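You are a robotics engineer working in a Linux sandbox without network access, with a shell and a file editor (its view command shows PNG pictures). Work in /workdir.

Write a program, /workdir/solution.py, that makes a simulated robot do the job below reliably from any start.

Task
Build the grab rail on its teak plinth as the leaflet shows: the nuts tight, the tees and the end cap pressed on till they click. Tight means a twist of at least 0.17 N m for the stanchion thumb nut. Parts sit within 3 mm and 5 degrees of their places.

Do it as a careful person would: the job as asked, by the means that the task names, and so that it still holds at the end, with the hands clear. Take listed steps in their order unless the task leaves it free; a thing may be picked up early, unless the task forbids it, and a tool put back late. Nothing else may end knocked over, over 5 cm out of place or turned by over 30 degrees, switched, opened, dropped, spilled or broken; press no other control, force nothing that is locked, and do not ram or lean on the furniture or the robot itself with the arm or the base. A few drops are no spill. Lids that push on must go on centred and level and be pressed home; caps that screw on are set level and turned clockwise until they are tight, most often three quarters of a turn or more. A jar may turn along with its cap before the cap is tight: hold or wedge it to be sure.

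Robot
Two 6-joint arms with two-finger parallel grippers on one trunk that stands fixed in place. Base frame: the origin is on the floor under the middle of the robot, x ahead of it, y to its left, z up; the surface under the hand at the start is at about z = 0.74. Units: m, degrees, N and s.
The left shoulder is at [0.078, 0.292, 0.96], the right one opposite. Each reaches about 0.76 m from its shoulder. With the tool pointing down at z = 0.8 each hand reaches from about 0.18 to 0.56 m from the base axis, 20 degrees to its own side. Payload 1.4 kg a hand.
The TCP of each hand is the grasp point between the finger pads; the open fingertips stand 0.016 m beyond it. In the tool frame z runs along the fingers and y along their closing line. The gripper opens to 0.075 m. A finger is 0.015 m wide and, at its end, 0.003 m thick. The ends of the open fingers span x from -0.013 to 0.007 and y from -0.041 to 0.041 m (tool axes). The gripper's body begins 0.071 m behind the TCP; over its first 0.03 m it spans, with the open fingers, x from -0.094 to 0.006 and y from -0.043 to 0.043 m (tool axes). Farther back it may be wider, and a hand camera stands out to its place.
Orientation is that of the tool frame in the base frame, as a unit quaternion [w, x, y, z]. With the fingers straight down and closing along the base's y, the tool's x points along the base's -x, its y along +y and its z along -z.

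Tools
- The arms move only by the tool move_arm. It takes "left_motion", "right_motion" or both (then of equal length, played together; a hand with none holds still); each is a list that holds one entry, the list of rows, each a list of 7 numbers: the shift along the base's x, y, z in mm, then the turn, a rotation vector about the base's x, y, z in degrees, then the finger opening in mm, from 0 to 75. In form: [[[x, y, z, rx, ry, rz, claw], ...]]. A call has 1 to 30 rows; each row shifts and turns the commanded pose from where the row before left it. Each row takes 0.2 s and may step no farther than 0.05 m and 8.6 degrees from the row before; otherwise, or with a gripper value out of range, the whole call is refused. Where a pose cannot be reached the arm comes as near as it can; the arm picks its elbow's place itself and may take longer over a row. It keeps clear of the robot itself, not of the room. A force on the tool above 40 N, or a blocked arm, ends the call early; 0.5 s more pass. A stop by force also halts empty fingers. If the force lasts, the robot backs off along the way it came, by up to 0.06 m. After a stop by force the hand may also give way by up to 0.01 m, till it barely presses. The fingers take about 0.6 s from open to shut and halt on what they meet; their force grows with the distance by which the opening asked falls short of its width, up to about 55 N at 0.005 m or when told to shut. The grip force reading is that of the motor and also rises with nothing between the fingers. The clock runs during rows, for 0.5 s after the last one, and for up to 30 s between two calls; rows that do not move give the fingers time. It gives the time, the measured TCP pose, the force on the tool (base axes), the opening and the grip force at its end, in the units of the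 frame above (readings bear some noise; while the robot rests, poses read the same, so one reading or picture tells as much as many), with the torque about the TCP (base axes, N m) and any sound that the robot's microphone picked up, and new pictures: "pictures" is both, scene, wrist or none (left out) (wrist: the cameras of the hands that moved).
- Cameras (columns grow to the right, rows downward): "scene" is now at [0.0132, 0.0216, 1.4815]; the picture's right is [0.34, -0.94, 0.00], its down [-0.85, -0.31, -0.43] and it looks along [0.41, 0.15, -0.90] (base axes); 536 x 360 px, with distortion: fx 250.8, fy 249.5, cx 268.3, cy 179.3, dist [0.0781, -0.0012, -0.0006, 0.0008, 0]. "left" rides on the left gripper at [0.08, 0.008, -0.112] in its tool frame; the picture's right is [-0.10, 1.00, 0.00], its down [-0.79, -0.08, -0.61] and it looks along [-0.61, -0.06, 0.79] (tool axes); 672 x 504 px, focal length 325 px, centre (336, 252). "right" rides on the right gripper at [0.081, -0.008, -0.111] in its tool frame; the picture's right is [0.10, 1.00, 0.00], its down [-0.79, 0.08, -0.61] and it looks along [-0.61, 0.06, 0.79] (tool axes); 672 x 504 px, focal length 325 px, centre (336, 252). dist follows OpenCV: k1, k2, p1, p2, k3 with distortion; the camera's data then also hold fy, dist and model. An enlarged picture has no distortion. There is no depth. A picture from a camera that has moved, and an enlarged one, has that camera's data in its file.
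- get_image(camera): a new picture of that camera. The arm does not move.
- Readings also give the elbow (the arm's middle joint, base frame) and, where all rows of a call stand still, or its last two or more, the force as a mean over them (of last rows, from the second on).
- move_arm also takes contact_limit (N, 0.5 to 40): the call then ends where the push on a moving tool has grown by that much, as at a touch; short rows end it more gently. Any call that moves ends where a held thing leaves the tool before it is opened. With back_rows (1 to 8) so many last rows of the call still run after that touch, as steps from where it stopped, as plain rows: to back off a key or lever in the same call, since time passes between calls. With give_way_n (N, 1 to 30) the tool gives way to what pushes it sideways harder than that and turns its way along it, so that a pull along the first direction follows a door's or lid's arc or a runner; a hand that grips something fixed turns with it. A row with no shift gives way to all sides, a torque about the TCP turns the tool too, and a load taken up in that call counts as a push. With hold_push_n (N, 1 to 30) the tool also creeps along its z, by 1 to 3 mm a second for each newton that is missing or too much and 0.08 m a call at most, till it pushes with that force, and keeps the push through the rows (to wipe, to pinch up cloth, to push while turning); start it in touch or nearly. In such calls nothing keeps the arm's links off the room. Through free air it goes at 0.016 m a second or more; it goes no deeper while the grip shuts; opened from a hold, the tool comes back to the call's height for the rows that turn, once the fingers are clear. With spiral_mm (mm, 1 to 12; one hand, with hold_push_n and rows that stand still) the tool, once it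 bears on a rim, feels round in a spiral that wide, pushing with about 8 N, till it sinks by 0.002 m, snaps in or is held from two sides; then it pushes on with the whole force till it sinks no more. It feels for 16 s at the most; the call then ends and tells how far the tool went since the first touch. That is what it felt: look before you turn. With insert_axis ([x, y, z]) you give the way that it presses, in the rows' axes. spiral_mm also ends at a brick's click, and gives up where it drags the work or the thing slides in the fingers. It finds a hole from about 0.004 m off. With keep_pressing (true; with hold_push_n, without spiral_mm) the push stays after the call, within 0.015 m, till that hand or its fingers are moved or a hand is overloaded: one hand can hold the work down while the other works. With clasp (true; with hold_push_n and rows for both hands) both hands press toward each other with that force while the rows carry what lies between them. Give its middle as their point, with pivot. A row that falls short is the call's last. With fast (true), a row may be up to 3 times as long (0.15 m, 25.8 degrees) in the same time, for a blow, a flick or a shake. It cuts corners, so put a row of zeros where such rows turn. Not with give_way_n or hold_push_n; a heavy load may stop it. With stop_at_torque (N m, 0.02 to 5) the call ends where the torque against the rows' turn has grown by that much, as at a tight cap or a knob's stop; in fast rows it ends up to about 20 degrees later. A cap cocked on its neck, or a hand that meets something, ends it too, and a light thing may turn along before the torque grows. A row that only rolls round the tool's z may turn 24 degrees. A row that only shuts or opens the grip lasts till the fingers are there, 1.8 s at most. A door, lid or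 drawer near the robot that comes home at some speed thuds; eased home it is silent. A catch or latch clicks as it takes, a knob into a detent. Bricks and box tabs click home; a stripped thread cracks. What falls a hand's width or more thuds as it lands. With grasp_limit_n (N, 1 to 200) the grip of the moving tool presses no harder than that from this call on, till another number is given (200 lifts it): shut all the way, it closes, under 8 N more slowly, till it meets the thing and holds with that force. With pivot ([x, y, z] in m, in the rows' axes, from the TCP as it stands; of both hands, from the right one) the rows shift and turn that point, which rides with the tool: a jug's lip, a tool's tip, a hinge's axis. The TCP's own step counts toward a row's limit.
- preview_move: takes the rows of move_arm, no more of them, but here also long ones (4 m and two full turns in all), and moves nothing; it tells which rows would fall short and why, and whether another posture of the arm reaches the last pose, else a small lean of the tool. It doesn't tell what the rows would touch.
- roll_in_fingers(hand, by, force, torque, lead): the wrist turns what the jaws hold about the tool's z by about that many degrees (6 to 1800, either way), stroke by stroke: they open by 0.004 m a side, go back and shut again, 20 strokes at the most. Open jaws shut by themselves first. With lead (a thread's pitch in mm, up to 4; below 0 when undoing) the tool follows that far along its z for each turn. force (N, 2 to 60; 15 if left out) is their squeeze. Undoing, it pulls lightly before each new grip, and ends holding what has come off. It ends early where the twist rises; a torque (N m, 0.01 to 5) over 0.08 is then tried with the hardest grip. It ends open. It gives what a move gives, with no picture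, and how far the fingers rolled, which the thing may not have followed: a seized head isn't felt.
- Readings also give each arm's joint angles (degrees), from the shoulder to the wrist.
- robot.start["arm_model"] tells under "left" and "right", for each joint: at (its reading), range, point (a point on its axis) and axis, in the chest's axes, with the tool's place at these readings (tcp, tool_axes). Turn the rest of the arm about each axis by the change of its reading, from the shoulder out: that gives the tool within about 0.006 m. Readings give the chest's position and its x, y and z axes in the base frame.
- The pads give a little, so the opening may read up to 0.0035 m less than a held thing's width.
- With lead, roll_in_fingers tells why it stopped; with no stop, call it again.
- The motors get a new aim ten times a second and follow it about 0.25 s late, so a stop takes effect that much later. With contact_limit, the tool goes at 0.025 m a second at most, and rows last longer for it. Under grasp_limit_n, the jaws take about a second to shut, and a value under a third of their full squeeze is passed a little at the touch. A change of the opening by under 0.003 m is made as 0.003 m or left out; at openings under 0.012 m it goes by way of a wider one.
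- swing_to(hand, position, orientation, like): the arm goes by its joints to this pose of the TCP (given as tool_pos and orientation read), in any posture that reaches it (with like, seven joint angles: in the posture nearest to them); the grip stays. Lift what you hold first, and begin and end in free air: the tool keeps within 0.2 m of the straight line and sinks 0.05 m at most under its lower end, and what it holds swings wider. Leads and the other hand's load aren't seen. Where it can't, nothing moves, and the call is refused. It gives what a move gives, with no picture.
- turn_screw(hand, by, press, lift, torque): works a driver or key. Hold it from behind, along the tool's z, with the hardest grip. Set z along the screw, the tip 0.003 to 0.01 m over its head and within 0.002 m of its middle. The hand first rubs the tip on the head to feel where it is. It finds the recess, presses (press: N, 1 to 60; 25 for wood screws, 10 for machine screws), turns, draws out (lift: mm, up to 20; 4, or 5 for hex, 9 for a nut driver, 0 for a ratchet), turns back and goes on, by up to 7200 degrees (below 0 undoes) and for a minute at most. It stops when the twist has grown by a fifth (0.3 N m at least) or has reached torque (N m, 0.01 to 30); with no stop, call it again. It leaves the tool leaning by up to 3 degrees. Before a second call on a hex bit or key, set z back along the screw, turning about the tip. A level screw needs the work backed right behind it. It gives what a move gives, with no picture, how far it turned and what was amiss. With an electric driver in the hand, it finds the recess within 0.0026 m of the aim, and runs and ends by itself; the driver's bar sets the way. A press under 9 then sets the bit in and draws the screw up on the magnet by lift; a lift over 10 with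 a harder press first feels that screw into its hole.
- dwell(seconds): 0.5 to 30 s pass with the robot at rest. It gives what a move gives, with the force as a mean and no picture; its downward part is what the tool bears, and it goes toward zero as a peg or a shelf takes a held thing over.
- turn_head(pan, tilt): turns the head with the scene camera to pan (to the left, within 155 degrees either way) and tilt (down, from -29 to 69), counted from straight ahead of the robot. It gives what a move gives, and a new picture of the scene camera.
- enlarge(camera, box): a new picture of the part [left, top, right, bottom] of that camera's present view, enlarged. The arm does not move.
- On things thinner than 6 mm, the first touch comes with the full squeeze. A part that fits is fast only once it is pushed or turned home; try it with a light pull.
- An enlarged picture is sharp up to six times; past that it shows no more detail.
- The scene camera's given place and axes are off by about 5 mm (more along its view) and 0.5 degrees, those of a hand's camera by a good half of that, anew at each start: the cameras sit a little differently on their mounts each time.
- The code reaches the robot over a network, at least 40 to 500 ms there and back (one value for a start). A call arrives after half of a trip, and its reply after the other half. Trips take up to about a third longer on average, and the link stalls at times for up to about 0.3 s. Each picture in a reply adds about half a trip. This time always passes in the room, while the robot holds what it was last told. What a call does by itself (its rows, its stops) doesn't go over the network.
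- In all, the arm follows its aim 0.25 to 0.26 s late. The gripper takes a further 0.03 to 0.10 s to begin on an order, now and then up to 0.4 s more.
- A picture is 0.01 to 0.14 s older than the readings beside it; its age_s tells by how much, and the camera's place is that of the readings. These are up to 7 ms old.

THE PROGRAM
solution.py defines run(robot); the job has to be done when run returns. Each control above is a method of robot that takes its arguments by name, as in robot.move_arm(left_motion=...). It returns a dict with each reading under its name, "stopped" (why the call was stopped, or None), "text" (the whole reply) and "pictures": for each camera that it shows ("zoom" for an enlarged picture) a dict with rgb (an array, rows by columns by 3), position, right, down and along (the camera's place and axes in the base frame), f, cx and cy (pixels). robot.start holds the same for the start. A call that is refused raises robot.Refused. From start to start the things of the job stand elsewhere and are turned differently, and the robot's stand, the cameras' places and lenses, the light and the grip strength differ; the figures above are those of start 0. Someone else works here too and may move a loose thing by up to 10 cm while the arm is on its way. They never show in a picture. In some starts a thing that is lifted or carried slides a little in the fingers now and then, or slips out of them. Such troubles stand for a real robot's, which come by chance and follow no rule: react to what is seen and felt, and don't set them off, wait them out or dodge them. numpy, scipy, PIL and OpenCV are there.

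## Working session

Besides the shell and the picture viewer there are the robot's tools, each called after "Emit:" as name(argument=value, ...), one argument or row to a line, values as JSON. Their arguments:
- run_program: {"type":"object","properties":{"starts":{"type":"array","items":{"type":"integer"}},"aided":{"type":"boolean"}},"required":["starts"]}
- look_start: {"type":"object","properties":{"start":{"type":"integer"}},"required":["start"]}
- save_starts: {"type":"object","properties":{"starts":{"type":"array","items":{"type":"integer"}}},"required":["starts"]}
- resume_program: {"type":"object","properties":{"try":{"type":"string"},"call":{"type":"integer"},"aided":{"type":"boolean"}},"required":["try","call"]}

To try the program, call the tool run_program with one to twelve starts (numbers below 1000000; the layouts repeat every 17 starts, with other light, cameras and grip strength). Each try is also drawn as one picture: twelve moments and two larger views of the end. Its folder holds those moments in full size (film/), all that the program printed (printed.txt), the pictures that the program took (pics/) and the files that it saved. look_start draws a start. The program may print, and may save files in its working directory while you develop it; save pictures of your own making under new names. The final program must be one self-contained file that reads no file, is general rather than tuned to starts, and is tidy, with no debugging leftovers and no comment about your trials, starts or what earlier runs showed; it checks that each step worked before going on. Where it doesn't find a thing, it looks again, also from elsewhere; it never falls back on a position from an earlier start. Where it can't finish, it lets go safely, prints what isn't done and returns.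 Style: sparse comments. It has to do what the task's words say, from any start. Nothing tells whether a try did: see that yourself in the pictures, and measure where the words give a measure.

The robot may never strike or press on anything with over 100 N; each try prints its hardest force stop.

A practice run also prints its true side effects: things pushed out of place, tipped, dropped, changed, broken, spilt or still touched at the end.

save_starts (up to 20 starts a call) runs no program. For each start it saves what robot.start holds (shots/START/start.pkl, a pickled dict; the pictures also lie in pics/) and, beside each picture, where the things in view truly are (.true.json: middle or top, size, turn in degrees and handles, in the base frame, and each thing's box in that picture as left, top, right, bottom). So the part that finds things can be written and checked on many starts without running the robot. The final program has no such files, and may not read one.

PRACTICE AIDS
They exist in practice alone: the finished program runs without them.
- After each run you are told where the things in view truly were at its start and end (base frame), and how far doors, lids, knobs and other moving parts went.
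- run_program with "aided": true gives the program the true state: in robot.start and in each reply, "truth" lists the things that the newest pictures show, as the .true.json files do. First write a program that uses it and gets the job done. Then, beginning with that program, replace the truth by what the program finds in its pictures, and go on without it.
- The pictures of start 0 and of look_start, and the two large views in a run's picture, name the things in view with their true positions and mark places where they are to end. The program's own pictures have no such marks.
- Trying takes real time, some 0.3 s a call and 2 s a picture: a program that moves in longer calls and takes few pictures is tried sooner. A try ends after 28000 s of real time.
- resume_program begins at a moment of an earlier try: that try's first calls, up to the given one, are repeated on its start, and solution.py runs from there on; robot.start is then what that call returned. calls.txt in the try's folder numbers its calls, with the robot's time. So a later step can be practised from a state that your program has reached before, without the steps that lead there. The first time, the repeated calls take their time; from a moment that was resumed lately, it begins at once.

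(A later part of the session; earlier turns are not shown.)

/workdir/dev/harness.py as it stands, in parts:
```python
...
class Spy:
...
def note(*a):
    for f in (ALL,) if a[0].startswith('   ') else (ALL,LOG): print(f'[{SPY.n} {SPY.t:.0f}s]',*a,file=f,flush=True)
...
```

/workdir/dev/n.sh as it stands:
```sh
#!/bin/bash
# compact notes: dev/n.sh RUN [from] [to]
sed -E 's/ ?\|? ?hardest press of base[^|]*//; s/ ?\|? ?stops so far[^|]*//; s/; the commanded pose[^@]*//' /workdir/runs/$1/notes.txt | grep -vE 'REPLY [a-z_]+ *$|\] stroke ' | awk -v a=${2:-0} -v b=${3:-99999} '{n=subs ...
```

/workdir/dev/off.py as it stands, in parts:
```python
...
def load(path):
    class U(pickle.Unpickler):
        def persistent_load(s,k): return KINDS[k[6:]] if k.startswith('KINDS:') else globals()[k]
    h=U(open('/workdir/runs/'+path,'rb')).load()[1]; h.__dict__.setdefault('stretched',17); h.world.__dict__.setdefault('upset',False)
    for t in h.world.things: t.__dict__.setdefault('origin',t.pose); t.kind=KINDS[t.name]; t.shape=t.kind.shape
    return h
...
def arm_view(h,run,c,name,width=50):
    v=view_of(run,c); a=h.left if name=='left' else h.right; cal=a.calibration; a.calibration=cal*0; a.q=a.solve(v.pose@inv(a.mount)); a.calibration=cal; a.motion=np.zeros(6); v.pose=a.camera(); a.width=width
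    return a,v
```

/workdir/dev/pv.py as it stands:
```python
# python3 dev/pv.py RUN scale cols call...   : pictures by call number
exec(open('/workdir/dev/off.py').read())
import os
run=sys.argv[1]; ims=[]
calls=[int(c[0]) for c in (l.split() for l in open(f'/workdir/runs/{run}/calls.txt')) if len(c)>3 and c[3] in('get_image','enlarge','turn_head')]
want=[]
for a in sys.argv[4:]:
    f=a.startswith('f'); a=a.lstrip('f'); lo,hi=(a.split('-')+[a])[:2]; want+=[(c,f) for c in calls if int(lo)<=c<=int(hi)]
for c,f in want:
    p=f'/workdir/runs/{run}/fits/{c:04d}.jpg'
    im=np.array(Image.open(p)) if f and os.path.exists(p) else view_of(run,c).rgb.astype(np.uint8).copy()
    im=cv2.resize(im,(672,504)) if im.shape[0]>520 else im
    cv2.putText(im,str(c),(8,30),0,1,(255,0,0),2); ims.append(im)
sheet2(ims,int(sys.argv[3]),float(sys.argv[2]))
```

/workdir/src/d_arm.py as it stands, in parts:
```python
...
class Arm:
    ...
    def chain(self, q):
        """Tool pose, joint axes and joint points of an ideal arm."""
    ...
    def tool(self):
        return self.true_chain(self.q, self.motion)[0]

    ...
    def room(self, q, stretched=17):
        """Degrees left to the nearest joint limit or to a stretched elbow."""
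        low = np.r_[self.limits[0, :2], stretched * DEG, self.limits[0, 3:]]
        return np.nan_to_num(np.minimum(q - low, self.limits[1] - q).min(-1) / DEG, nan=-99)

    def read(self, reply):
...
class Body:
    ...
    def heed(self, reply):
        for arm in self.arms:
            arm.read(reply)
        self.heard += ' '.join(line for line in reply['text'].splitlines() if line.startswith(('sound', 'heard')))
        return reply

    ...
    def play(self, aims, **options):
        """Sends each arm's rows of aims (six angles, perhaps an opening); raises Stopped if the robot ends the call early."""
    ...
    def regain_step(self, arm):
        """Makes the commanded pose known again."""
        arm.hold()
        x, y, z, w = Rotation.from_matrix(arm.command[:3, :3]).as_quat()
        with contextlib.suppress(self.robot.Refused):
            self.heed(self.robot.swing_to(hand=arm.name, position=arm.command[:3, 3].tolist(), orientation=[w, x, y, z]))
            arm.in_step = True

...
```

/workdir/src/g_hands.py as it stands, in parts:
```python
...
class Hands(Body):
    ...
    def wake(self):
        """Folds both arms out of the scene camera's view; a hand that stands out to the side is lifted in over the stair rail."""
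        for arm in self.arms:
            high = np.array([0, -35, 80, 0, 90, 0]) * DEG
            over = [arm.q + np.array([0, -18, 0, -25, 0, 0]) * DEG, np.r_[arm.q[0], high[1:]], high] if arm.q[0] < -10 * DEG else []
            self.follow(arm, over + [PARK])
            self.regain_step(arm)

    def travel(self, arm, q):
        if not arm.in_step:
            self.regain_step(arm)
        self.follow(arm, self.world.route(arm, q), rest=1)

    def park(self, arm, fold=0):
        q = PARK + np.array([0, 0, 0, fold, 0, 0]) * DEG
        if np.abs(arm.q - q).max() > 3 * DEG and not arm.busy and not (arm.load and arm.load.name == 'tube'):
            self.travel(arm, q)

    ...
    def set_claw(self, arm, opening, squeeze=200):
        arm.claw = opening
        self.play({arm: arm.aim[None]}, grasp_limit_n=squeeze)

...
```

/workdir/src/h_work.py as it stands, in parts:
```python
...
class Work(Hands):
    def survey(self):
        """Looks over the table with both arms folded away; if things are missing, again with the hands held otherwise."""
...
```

View /workdir/runs/068_start214/film.png

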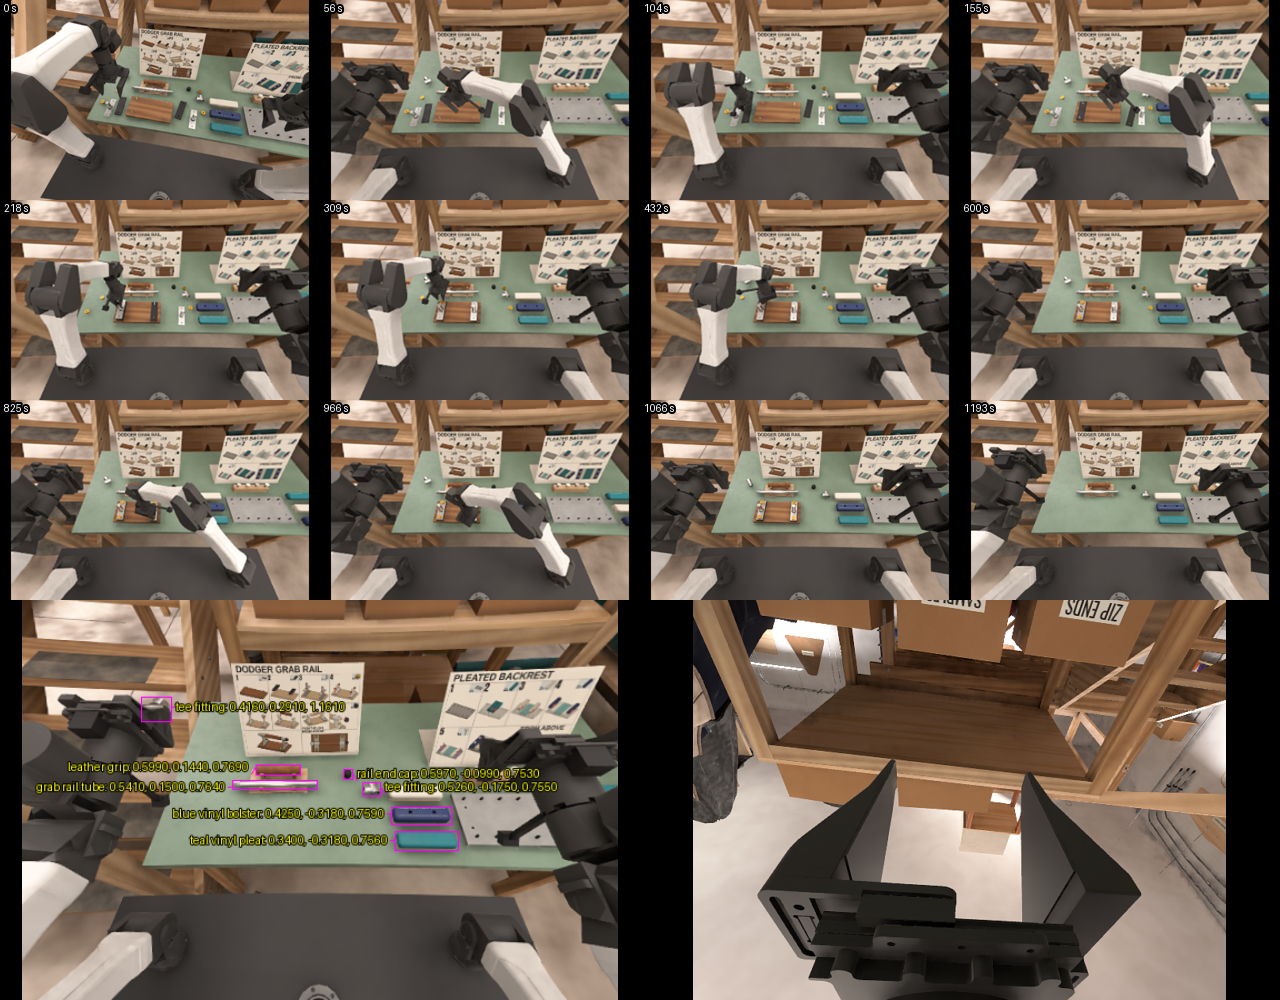

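```bash
cd /workdir && W=200 dev/n.sh 068_start214 425 463; grep -E "^\[(5[2-4][0-9]) " runs/068_start214/all.txt | grep -E "fit tee|TRUTH|ways|run" | cut -c1-160 | awk '{k=$1 $3 $4; c[k]++; if(c[k]<=3) print}' | tail -50; python3 dev/pv.py 068_start214 0.5 4 f529-543
```

```text
[437 962s] REPLY move_arm stopped in row 5 (right hand): the torque grew by the amount asked@ 
[443 966s] nut seat [ -49.5 -101.1   37. ]
[443 966s] CHECKPOINT 10 443
[453 992s] pick tee [1.  1.4 1. ] [-6.7 -0.8  1.4] [ -3.1  55.8  79.1   4.5 111.6  28. ]
[454 994s] pick again [ 0.8 -0.1  0.8] [-6.  -0.3  1.6]
[463 1017s] TROUBLE set_tee Missing the tee is not where it was @ set_tee>bring>fetch>approach 
[521 1120s]    fit tee share 0.65 n 122 [ 0.4 -0.5  0.2] [-0.  -0.1  4.3]
[521 1120s]    fit tee share 0.65 n 122 [ 0.4 -0.5  0.2] [-0.  -0.1  0.3]
[521 1120s]    fit tee share 0.50 n 95 [ 2.6 -1.3  0.4] [ 0.   0.1 -0.2]
[521 1120s]    ways tee [0.75, 0.1, 0.14]
[522 1124s]    run 1 [11.   5.1 -6.8] [  38.   60. -325. -622.   54.   83.]
[523 1124s]    fit tee share 0.56 n 121 [-0.5  1.1 -2.8] [ 0.  -0.   0.2]
[523 1124s]    fit tee share 0.55 n 120 [-0.5  1.1 -2.8] [ 0.  -0.  -3.9]
[523 1124s]    fit tee share 0.55 n 120 [-1.5 -1.9 -2.7] [ 0.  -0.   0.2]
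[523 1124s]    ways tee [0.62]
[524 1127s]    run 2 [  1.4  -1.  -10.4] [ -11.  -56. -134. -217.   11.   15.]
[525 1127s]    fit tee share 0.63 n 163 [ 0.2  0.2 -1.9] [ 0.3 -0.  -5. ]
[525 1127s]    fit tee share 0.63 n 161 [ 0.2  0.2 -1.9] [ 0.3 -0.  -1. ]
[525 1127s]    fit tee share 0.63 n 161 [ 0.2  1.2 -1.9] [ 0.3 -0.  -1. ]
[525 1127s]    ways tee [0.63]
[526 1130s]    run 3 [ 0.3 -0.6 -6.7] [ -13.   32. -212. -219.  -23.    3.]
[527 1130s]    fit tee share 0.60 n 154 [ 0.7  0.1 -0.4] [ 0.1  0.  -4.3]
[527 1130s]    fit tee share 0.59 n 153 [ 0.7 -0.9 -0.4] [ 0.1  0.  -0.2]
[527 1130s]    fit tee share 0.59 n 153 [-0.3  0.1 -0.4] [ 0.1  0.  -0.2]
[527 1130s]    ways tee [0.63]
[528 1133s]    run 4 [ 0.8  0.1 -2.6] [ -3.   4. -67. -93.  -8.   3.]
[530 1137s]    run 5 [ 2.4  0.5 -1. ] [ -1. -33.  40. -44.   0.   6.]
[535 1145s]    fit tee share 0.84 n 227 [0.1 0.  0.2] [-0.2  0.3  0.1]
[535 1145s]    TRUTH left tee rel [-4.9  1.3 -2.2] plinth [-9.8 10.4  3.4] yaw 0
[536 1148s]    run 1 [14.2  3.3 -5.5] [ 211. -398.  470.  143.  319.  275.]
[538 1148s]    fit tee share 0.86 n 226 [-0.  0.  0.] [-0.   0.  -0.1]
[538 1148s]    TRUTH left tee rel [-4.7  2.  -2.9] plinth [-10.3  10.6   2.4] yaw 0
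[539 1152s]    run 2 [ 1.1  1.6 -7.6] [  68. -145.   19.  -48.  103.  123.]
[541 1152s]    fit tee share 0.82 n 222 [-0.1 -0.   0.1] [-0.  -0.2  0.1]
[541 1152s]    TRUTH left tee rel [-4.3  0.8 -3.2] plinth [-10.2  10.9   2.4] yaw 0
[543 1154s]    TRUTH left tee rel [-4.3  1.3 -2.9] plinth [-9.5 10.5  2.6] yaw 1
```

View /workdir/pics/m.png

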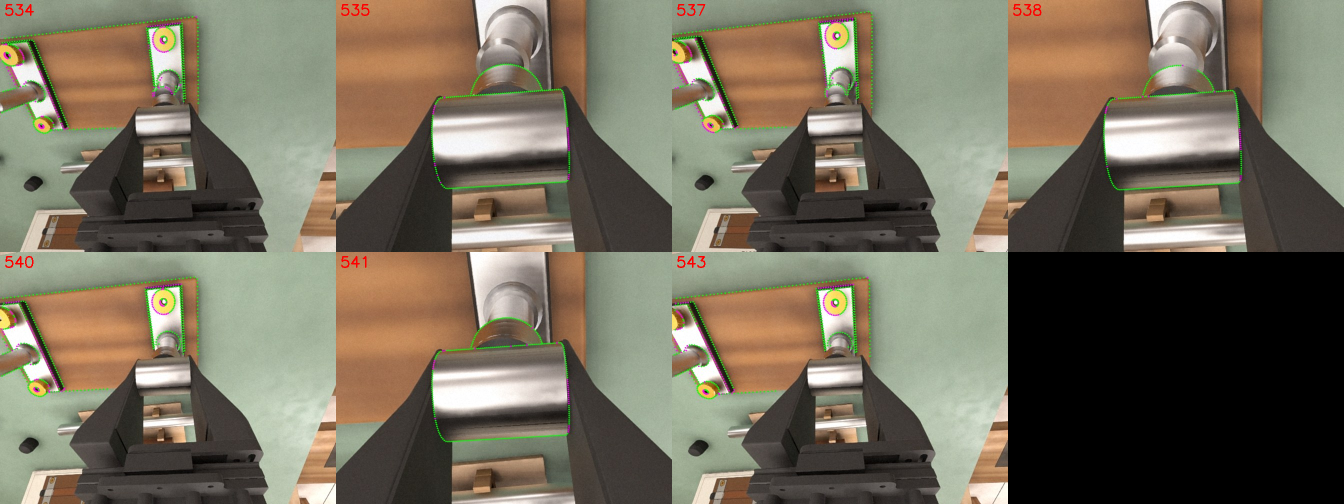

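```bash
cd /workdir && sed -n '476,504p' runs/068_start214/calls.txt | cut -c1-120; grep -E "^\[(4[5-9][0-9]|50[0-9]|51[0-9]) " runs/068_start214/all.txt | grep -vE " fit | part " | cut -c1-330; cat > /tmp/q.py <<'EOF'
exec(open('/workdir/dev/off.py').read())
np.set_printoptions(precision=1,suppress=True,linewidth=200)
run='068_start214'; h=load(run+'/ck_10.pkl')
for c in (463,476,481,483,498,501,503,516,519,521,523):
    try:
        a,v=arm_view(h,run,c,'left',50); print(c,a.q/DEG,a.tool()[:3,3]/MM,a.room(a.q))
    except Exception as e: print(c,e)
print(h.left.limits/DEG)
EOF
python3 /tmp/q.py
```

```text
476 1040.5 s get_image
477 1040.9 s enlarge
478 1045.9 s move_arm
479 1046.1 s enlarge
480 1048.1 s move_arm
481 1048.4 s enlarge
482 1051.0 s move_arm
483 1051.2 s enlarge
484 1054.6 s move_arm
485 1055.5 s swing_to
486 1056.7 s move_arm
487 1058.3 s move_arm
488 1059.2 s move_arm
489 1064.3 s move_arm
490 1065.5 s turn_head
491 1065.9 s enlarge
492 1066.2 s enlarge
493 1066.5 s enlarge
494 1066.8 s enlarge
495 1067.2 s enlarge
496 1067.5 s enlarge
497 1078.6 s move_arm
498 1078.8 s get_image
499 1079.2 s enlarge
500 1084.2 s move_arm
501 1084.5 s enlarge
502 1086.6 s move_arm
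503 1086.8 s enlarge
504 1089.3 s move_arm
[450 986s]    run 1 [-0.3 -0.   1. ] [ -7.  18.   2.  17. -19.  16.]
[451 986s]    ways tee [0.84]
[452 989s]    run 2 [-0.9  0.1 -0.8] [  6.   7.  38. -37.  23. -11.]
[453 992s] pick tee [1.  1.4 1. ] [-6.7 -0.8  1.4] [ -3.1  55.8  79.1   4.5 111.6  28. ]
[454 994s]    run 3 [ 0.8 -0.1  0.8] [  4.   8.  10. -34.   9.   7.]
[454 994s] pick again [ 0.8 -0.1  0.8] [-6.  -0.3  1.6]
[458 1004s]    run 1 [-1.5  0.3 -3. ] [ -1.   8.  43. -10. -70. -28.]
[463 1017s]    ways tee [0.35, 0.08, 0.16]
[463 1017s] TROUBLE set_tee Missing the tee is not where it was @ set_tee>bring>fetch>approach 
[474 1028s] survey [('plinth', 396, 133, 766), ('leaflet', 791, 64, 872), ('tube', 544, 149, 763), ('grip', 603, 142, 769), ('rest', 575, 141, 755), ('tee', 528, -178, 755), ('tee', 619, 349, 765), ('cap', 601, -103, 753)] [268.2 498.6]
[477 1040s] ADOPT tee False
[479 1046s]    ways tee [0.5, 0.18, 0.22]
[481 1048s]    ways tee [0.9, 0.16, 0.31]
[483 1051s]    ways tee [0.52, 0.15, 0.32]
[483 1051s] TROUBLE set_tee Failed the left arm cannot reach @ set_tee>bring>fetch>pick>run_up 
[484 1055s] REPLY move_arm left hand out of reach, approached as far as the arm can: row 1 (row 1: the arm can't take that pose from this posture; short by 0.0 m and 6.0 degrees) @ ['attempt', 'recover', 'recover', 'set_claw']
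[485 1056s] TROUBLE set_tee Stopped the left arm did not get there @ recover>recover>set_claw>play 
[496 1066s] survey [('plinth', 396, 133, 766), ('leaflet', 791, 64, 872), ('tube', 544, 149, 763), ('grip', 603, 142, 769), ('rest', 575, 141, 756), ('tee', 619, 349, 765), ('tee', 529, -179, 755), ('cap', 601, -103, 753)] [268.2 499.6]
[499 1079s] ADOPT tee False
[501 1084s]    ways tee [0.58, 0.16, 0.31]
[503 1087s]    ways tee [0.3, 0.12, 0.24]
[503 1087s] TROUBLE set_tee Missing the tee is not where it was @ set_tee>bring>fetch>approach 
[514 1099s] survey [('plinth', 396, 133, 766), ('leaflet', 791, 64, 872), ('tube', 544, 149, 763), ('grip', 603, 142, 769), ('rest', 575, 141, 756), ('tee', 619, 349, 765), ('tee', 529, -179, 755), ('cap', 601, -103, 753)] [268.2 499.6]
[517 1112s] ADOPT tee False
[519 1117s]    ways tee [0.57, 0.16, 0.23]
463 [-14.1  62.4  34.4  73.5  80.7 103.9] [594.2 383.4 881.8] 14.055026903309416
476 [12.  16.6 86.4 67.2 89.7  0.8] [380.2 244.  970.4] 20.81326227246275
481 [-20.2  69.3  36.4  65.8  65.9  98.7] [601.3 405.9 836.2] 19.26138438635994
483 [-14.2  64.4  30.6  70.9  80.8 104.4] [613.7 391.  884.1] 13.58405435389755
498 [12.1 15.3 88.2 66.3 89.5  0.7] [376.  243.7 969.2] 21.739223152599862
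501 [-17.5  65.   36.6  71.1  70.7  98.9] [591.2 387.6 863.6] 16.94382873542405
503 [-14.   67.   28.4  69.4  80.9 103.7] [622.4 391.4 871.6] 11.422064115797397
516 [10.2 19.7 84.8 67.1 86.7 -2.3] [388.5 246.9 959.7] 20.900570547992892
519 [-17.6  63.5  41.3  63.4  69.8  98.8] [603.8 391.5 858.5] 19.159671889645267
521 [-14.4  63.4  37.4  68.1  80.7 103.4] [601.8 389.3 860.1] 14.620589620272302
523 [-13.2  67.6  40.9  60.2  80.4 104.5] [612.8 380.2 810. ] 13.465298075792298
[[-148.  -88.    2.  -88.    2. -118.]
 [ 173.  118.  175.   88.  178.  118.]]
```

```bash
cd /workdir && cat > solution.py <<'EOF'
import glob,traceback
for _f in sorted(glob.glob('/workdir/src/*.py'))+['/workdir/dev/harness.py']: exec(compile(open(_f).read(),_f,'exec'))
def run(robot):
    global SPY
    SPY=robot=Spy(robot); h=Job(robot)
    h.wake(); h.survey()
    L,R=h.arms
    def st(tag): note(tag,'aim',L.aim/DEG,'aim-q',(L.aim-L.q)/DEG)
    for q in ([-14.2,64.4,30.6,70.9,80.8,104.4],[-14,67,28.4,69.4,80.9,103.7],[-14,68,22,75,80.9,103.7],[-14,68,22,75,90,0],[-14,62,34,73,80.9,103.7]):
        try:
            h.travel(L,np.radians(q)); st('there')
            for k in range(3):
                h.set_claw(L,(75,60)[k%2]); st('claw')
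            if q[0]==-14.2: note(robot.last['text'])
        except Stopped as e: note('stop',e); st('stopped')
        h.park(L); st('parked')
        h.regain_step(L)
EOF
```

```text
(no output)
```

Emit:
run_program(
  starts=[214],
  aided=true,
)

```text
start 214: the program ran to its end; ended at 101 s after 45 calls; force stops 3, the hardest at 40 N; side effects: none; picture: runs/069_start214/film.png
truly, at the start (base frame, m): teak plinth middle [0.394, 0.134, 0.763], turned -91.0 degrees; stanchion pad middle [0.392, 0.329, 0.744], turned -88.0 degrees; rail stanchion middle [0.369, 0.39, 0.773], turned -92.0 degrees; stanchion pad middle [0.425, -0.058, 0.744], turned -103.0 degrees; rail stanchion middle [0.377, -0.137, 0.773], turned -95.0 degrees; leather grip middle [0.599, 0.144, 0.769], turned -178.0 degrees; grab rail tube middle [0.541, 0.15, 0.764], turned -178.0 degrees; tee fitting middle [0.644, 0.377, 0.755], turned -53.0 degrees; tee fitting middle [0.526, -0.175, 0.755], turned 11.0 degrees; stanchion thumb nut middle [0.399, 0.448, 0.747], turned -4.0 degrees; stanchion thumb nut middle [0.424, -0.196, 0.747], turned -18.0 degrees; stanchion thumb nut middle [0.586, -0.173, 0.747], turned -60.0 degrees; rail end cap middle [0.597, -0.099, 0.753], turned 55.0 degrees; teal vinyl pleat middle [0.34, -0.318, 0.756], turned 0.0 degrees; blue vinyl bolster middle [0.425, -0.318, 0.759], turned 0.0 degrees; backrest backer middle [0.42, -0.605, 0.754], turned -90.0 degrees
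truly, at the end (base frame, m): teak plinth middle [0.394, 0.134, 0.763], turned -91.0 degrees; stanchion pad middle [0.392, 0.329, 0.744], turned -88.0 degrees; rail stanchion middle [0.369, 0.39, 0.773], turned -92.0 degrees; stanchion pad middle [0.425, -0.058, 0.744], turned -103.0 degrees; rail stanchion middle [0.377, -0.137, 0.773], turned -95.0 degrees; leather grip middle [0.599, 0.144, 0.769], turned -178.0 degrees; grab rail tube middle [0.541, 0.15, 0.764], turned -178.0 degrees; tee fitting middle [0.644, 0.377, 0.755], turned -53.0 degrees; tee fitting middle [0.526, -0.175, 0.755], turned 11.0 degrees; stanchion thumb nut middle [0.399, 0.448, 0.747], turned -4.0 degrees; stanchion thumb nut middle [0.501, 0.381, 0.747], turned -79.0 degrees; stanchion thumb nut middle [0.424, -0.196, 0.747], turned -18.0 degrees; stanchion thumb nut middle [0.586, -0.173, 0.747], turned -60.0 degrees; rail end cap middle [0.597, -0.099, 0.753], turned 55.0 degrees; teal vinyl pleat middle [0.34, -0.318, 0.756], turned 0.0 degrees; blue vinyl bolster middle [0.425, -0.318, 0.759], turned 0.0 degrees
```

```bash
cd /workdir && cut -c1-260 runs/069_start214/notes.txt
```

```text
[12 15s] survey [('plinth', 396, 132, 765), ('leaflet', 791, 64, 872), ('tube', 544, 149, 763), ('grip', 603, 142, 769), ('rest', 575, 141, 756), ('pad', 395, 328, 744), ('pad', 427, -61, 744), ('stanchion', 379, -140, 773), ('stanchion', 372, 390, 773), ('nut
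[13 32s] there aim [-14.6  65.   30.2  71.3  80.3 104.9] aim-q [-0.2  1.1  0.4  0.3 -0.4  0.3]
[14 32s] claw aim [-14.6  65.   30.2  71.3  80.3 104.9] aim-q [-0.2  0.3  0.4  0.4 -0.4  0.3]
[15 34s] claw aim [-14.6  65.   30.2  71.3  80.3 104.9] aim-q [-0.2 -0.5 -0.7 -0.  -0.4  0.3]
[16 35s] claw aim [-14.6  65.   30.2  71.3  80.3 104.9] aim-q [-0.2 -0.9  0.1  0.1 -0.4  0.2]
[16 35s] time: 34.6
left_tool_pos: [0.632, 0.3761, 0.8786]
left_orientation: [-0.021, 0.849, -0.51, 0.135]
left_ft_force: [8.8, 2.9, 1.2]
left_mean force: [5.68, 1.44, -0.23]
left_ft_torque: [0.0, 0.06, -0.04]
left_width: 0.075
left_gripper_force: 0.1
left_joint angles: [-14.4, 65.9, 0.0, 30.1, 71.2, 80.7, 104.7]
left_elbow: [0.3129, 0.3651, 1.0679]
right_tool_pos: [0.3383, -0.2954, 1.1573]
right_orientation: [0.705, -0.005, 0.709, 0.008]
right_ft_force: [-1.0, 2.0, -0.5]
right_mean force: [-0.49, 0.62, -0.65]
right_ft_torque: [0.03, -0.03, -0.01]
right_width: 0.075
right_gripper_force: 0.0
right_joint angles: [0.7, -55.2, 0.0, 137.6, 7.8, 89.7, 0.3]
right_elbow: [-0.137, -0.3029, 1.1108]
left joints allow a turn about the tool's z of: [0.0, -10.0]
chest position: [-0.0001, 0.0001, 0.96]
chest axes: [[1.0, 0.0, 0.0], [0.0, 1.0, 0.0], [0.0, 0.0, 1.0]]
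head pan, tilt: [0.0, 58.0]
[17 40s] parked aim [  0.4 -55.6 138.4   7.6  90.6  -0.5] aim-q [-0.4 -0.1  0.6 -1.1 -0.5 -0.5]
[19 46s] there aim [-14.4  67.6  28.   69.8  80.4 104.2] aim-q [-0.1  1.5 -0.1  0.4 -0.3  0.8]
[20 47s] claw aim [-14.4  67.6  28.   69.8  80.4 104.2] aim-q [-0.   0.8 -0.   0.6 -0.3  0.9]
[21 48s] claw aim [-14.4  67.6  28.   69.8  80.4 104.2] aim-q [-0.1  0.2 -1.1  1.1 -0.3  0.3]
[22 49s] REPLY move_arm stopped in row 1 (left hand): the force on the tool passed its limit at 40 N (the readings are from after the stop); the commanded pose is now the measured one @ 
[22 49s] stop stopped in row 1 (left hand): the force on the tool passed its limit at 40 N (the readings are from after the stop); the commanded pose is now the measured one
[22 49s] stopped aim [-14.3  69.3  31.6  69.8  80.8 103.9] aim-q [0. 0. 0. 0. 0. 0.]
[24 56s] parked aim [  0.4 -55.6 138.4   7.6  90.6  -0.5] aim-q [ 0.3  0.   1.2 -0.7  0.3 -0.4]
[26 62s] there aim [-14.4  68.6  21.6  75.4  80.4 104.2] aim-q [-0.3  3.5 -4.3  3.1 -0.5  0.4]
[27 63s] claw aim [-14.4  68.6  21.6  75.4  80.4 104.2] aim-q [-0.3  2.7 -4.5  7.5 -0.5  0.4]
[28 64s] claw aim [-14.4  68.6  21.6  75.4  80.4 104.2] aim-q [-0.3  1.7 -9.5  6.4 -0.4  0.4]
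[29 65s] REPLY move_arm stopped in row 1 (left hand): the force on the tool passed its limit at 40 N (the readings are from after the stop); the commanded pose is now the measured one @ 
[29 65s] stop stopped in row 1 (left hand): the force on the tool passed its limit at 40 N (the readings are from after the stop); the commanded pose is now the measured one
[29 65s] stopped aim [-14.1  69.1  31.5  69.9  80.8 103.7] aim-q [0. 0. 0. 0. 0. 0.]
[31 72s] parked aim [  0.4 -55.6 138.4   7.6  90.6  -0.5] aim-q [ 0.4 -0.4  0.7 -1.1  0.5 -0.4]
[33 77s] there aim [-14.4  68.6  21.6  75.4  89.4   0.5] aim-q [-0.1  4.4 -6.4  4.3 -0.1  0.1]
[34 78s] claw aim [-14.4  68.6  21.6  75.4  89.4   0.5] aim-q [-0.1  3.6 -6.5  5.9 -0.   0.1]
[35 79s] claw aim [-14.4  68.6  21.6  75.4  89.4   0.5] aim-q [-0.1  2.8 -5.2  7.4 -0.   0.2]
[36 80s] REPLY move_arm stopped in row 1 (left hand): the force on the tool passed its limit at 40 N (the readings are from after the stop); the commanded pose is now the measured one @ 
[36 80s] stop stopped in row 1 (left hand): the force on the tool passed its limit at 40 N (the readings are from after the stop); the commanded pose is now the measured one
[36 80s] stopped aim [-14.3  67.5  29.6  67.2  89.5   0.3] aim-q [0. 0. 0. 0. 0. 0.]
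[38 85s] parked aim [  0.4 -55.6 138.4   7.6  90.6  -0.5] aim-q [-0.8 -0.4  2.  -2.2 -1.  -0.3]
[40 91s] there aim [-14.4  62.6  33.6  73.4  80.4 104.2] aim-q [-0.3  1.6 -2.9  1.7 -0.5  0.3]
[41 92s] claw aim [-14.4  62.6  33.6  73.4  80.4 104.2] aim-q [-0.2  1.6 -2.4  1.4 -0.5  0.3]
[42 93s] claw aim [-14.4  62.6  33.6  73.4  80.4 104.2] aim-q [-0.2  1.5 -2.3  1.3 -0.5  0.3]
[43 94s] claw aim [-14.4  62.6  33.6  73.4  80.4 104.2] aim-q [-0.2  1.4 -1.9  1.2 -0.5  0.2]
[44 100s] parked aim [  0.4 -55.6 138.4   7.6  90.6  -0.5] aim-q [ 0.6 -0.2  0.3 -0.6  0.6 -0.5]
```

View /workdir/runs/069_start214/film.png

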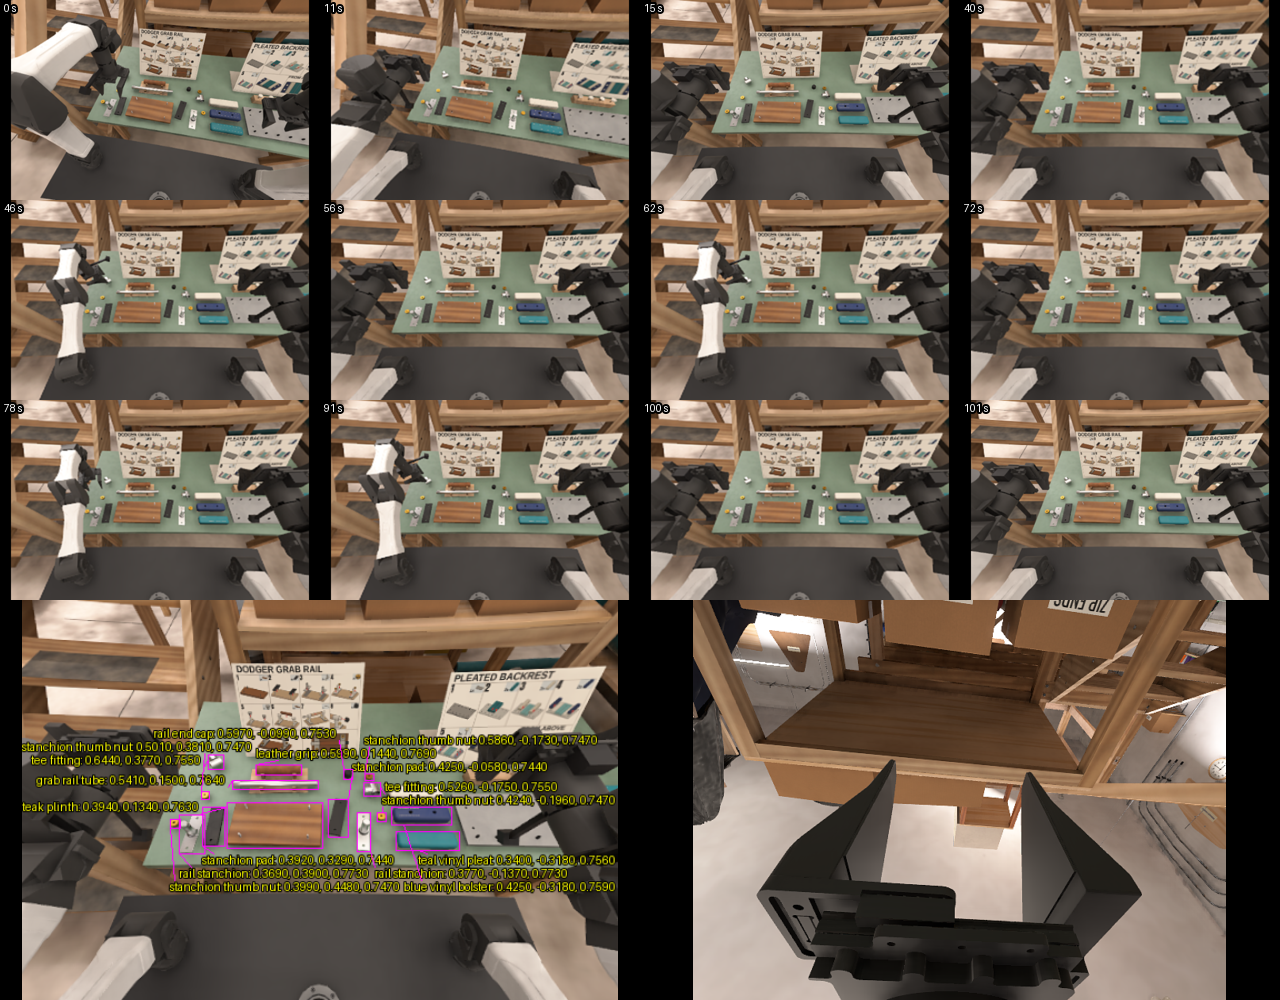

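```bash
cd /workdir && grep -h "\] pick [a-z]* \[" runs/06[38]_*/notes.txt | grep -v again | python3 -c "
import sys,re
for l in sys.stdin:
    q=[float(x) for x in re.findall(r'\[([^\]]*)\]',l)[-1].split()]
    if q[2]<42: print(l.strip()[:150])
"; cat > solution.py <<'EOF'
import glob,traceback
for _f in sorted(glob.glob('/workdir/src/*.py'))+['/workdir/dev/harness.py']: exec(compile(open(_f).read(),_f,'exec'))
def run(robot):
    global SPY
    SPY=robot=Spy(robot); h=Job(robot)
    h.wake(); h.survey()
    L,R=h.arms
    def st(tag): note(tag,'aim-q',(L.aim-L.q)/DEG,'gap',gap(L.command,L.chain(L.q)[0])/UNITS,L.force)
    def still(k): h.play({L:L.aim[None]})
    def still5(k): h.play({L:np.array([L.aim]*5)})
    def dwell(k): h.heed(robot.dwell(seconds=1.5))
    def claw(k): L.claw=(60,75)[k%2]; h.play({L:L.aim[None]})
    def claw_lim(k): h.set_claw(L,(60,75)[k%2])
    def claw_move(k): L.claw=(60,75)[k%2]; h.play({L:L.aim+np.outer([1,0,1,0],[0,0,0,0,0,0.1*DEG])})
    for q in ([-14,67,26,70,80.9,103.7],[-14,67,33,70,80.9,103.7]):
      for f in (still,still5,dwell,claw,claw_lim,claw_move):
        try:
            L.claw=75; h.travel(L,np.radians(q)); st('there %d'%q[2])
            for k in range(5): f(k); st(f.__name__)
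        except Stopped as e: note('stop',e); st('stopped')
        h.travel(L,np.radians([-14,20,80,60,90,60])); st('back')
        h.regain_step(L)
EOF
```

```text
[741 1486s] pick grip [ -5.9  -2.1 -14.8] [ 0.9 -0.2  0.5] [ 32.2  90.7  16.2  32.5  59.7 -55.3]
[508 990s] pick tee [-0.3  3.1 -0.3] [-4.1  4.5  0.4] [  46.9   77.5   41.2   54.4  118.3 -108.2]
[198 366s] pick nut [-0.1 -2.5  0.3] [-5.9  1.   1.1] [ 8.6 72.5 41.  38.5 89.  -3. ]
[347 708s] pick nut [-0.7  2.  -0. ] [-9.5 -2.3  2.2] [ 9.5 84.5 30.7 10.5 90.1  1.1]
[566 1131s] pick grip [-0.4  0.2  0.6] [-8.7 -4.4  0.6] [ 26.8  76.1  34.9  37.3  71.7 -61.7]
[529 1135s] pick tee [ 4.8 -0.2  4.2] [1.4 0.7 1.6] [-12.2  69.7  41.9  59.4  81.2 106. ]
[203 457s] pick nut [-0.2  1.6 -0.6] [-8.8  1.   0.7] [ 8.1 75.4 36.7 40.6 93.   7.6]
```

Emit:
run_program(
  starts=[214],
  aided=true,
)

```text
start 214: the program ran to its end; ended at 180 s after 106 calls; force stops 4, the hardest at 40 N; side effects: none; picture: runs/070_start214/film.png
truly, at the start (base frame, m): teak plinth middle [0.394, 0.134, 0.763], turned -91.0 degrees; stanchion pad middle [0.392, 0.329, 0.744], turned -88.0 degrees; rail stanchion middle [0.369, 0.39, 0.773], turned -92.0 degrees; stanchion pad middle [0.425, -0.058, 0.744], turned -103.0 degrees; rail stanchion middle [0.377, -0.137, 0.773], turned -95.0 degrees; leather grip middle [0.599, 0.144, 0.769], turned -178.0 degrees; grab rail tube middle [0.541, 0.15, 0.764], turned -178.0 degrees; tee fitting middle [0.644, 0.377, 0.755], turned -53.0 degrees; tee fitting middle [0.526, -0.175, 0.755], turned 11.0 degrees; stanchion thumb nut middle [0.399, 0.448, 0.747], turned -4.0 degrees; stanchion thumb nut middle [0.424, -0.196, 0.747], turned -18.0 degrees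; stanchion thumb nut middle [0.586, -0.173, 0.747], turned -60.0 degrees; rail end cap middle [0.597, -0.099, 0.753], turned 55.0 degrees; teal vinyl pleat middle [0.34, -0.318, 0.756], turned 0.0 degrees; blue vinyl bolster middle [0.425, -0.318, 0.759], turned 0.0 degrees; backrest backer middle [0.42, -0.605, 0.754], turned -90.0 degrees
truly, at the end (base frame, m): teak plinth middle [0.394, 0.134, 0.763], turned -91.0 degrees; stanchion pad middle [0.392, 0.329, 0.744], turned -88.0 degrees; rail stanchion middle [0.369, 0.39, 0.773], turned -92.0 degrees; stanchion pad middle [0.425, -0.058, 0.744], turned -103.0 degrees; rail stanchion middle [0.377, -0.137, 0.773], turned -95.0 degrees; leather grip middle [0.599, 0.144, 0.769], turned -178.0 degrees; grab rail tube middle [0.541, 0.15, 0.764], turned -178.0 degrees; tee fitting middle [0.644, 0.377, 0.755], turned -53.0 degrees; tee fitting middle [0.526, -0.175, 0.755], turned 11.0 degrees; stanchion thumb nut middle [0.399, 0.448, 0.747], turned -4.0 degrees; stanchion thumb nut middle [0.501, 0.381, 0.747], turned -79.0 degrees; stanchion thumb nut middle [0.424, -0.196, 0.747], turned -18.0 degrees; stanchion thumb nut middle [0.586, -0.173, 0.747], turned -60.0 degrees; rail end cap middle [0.597, -0.099, 0.753], turned 55.0 degrees; tube rest middle [0.57, 0.143, 0.755], turned -88.0 degrees; teal vinyl pleat middle [0.34, -0.318, 0.756], turned 0.0 degrees
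```

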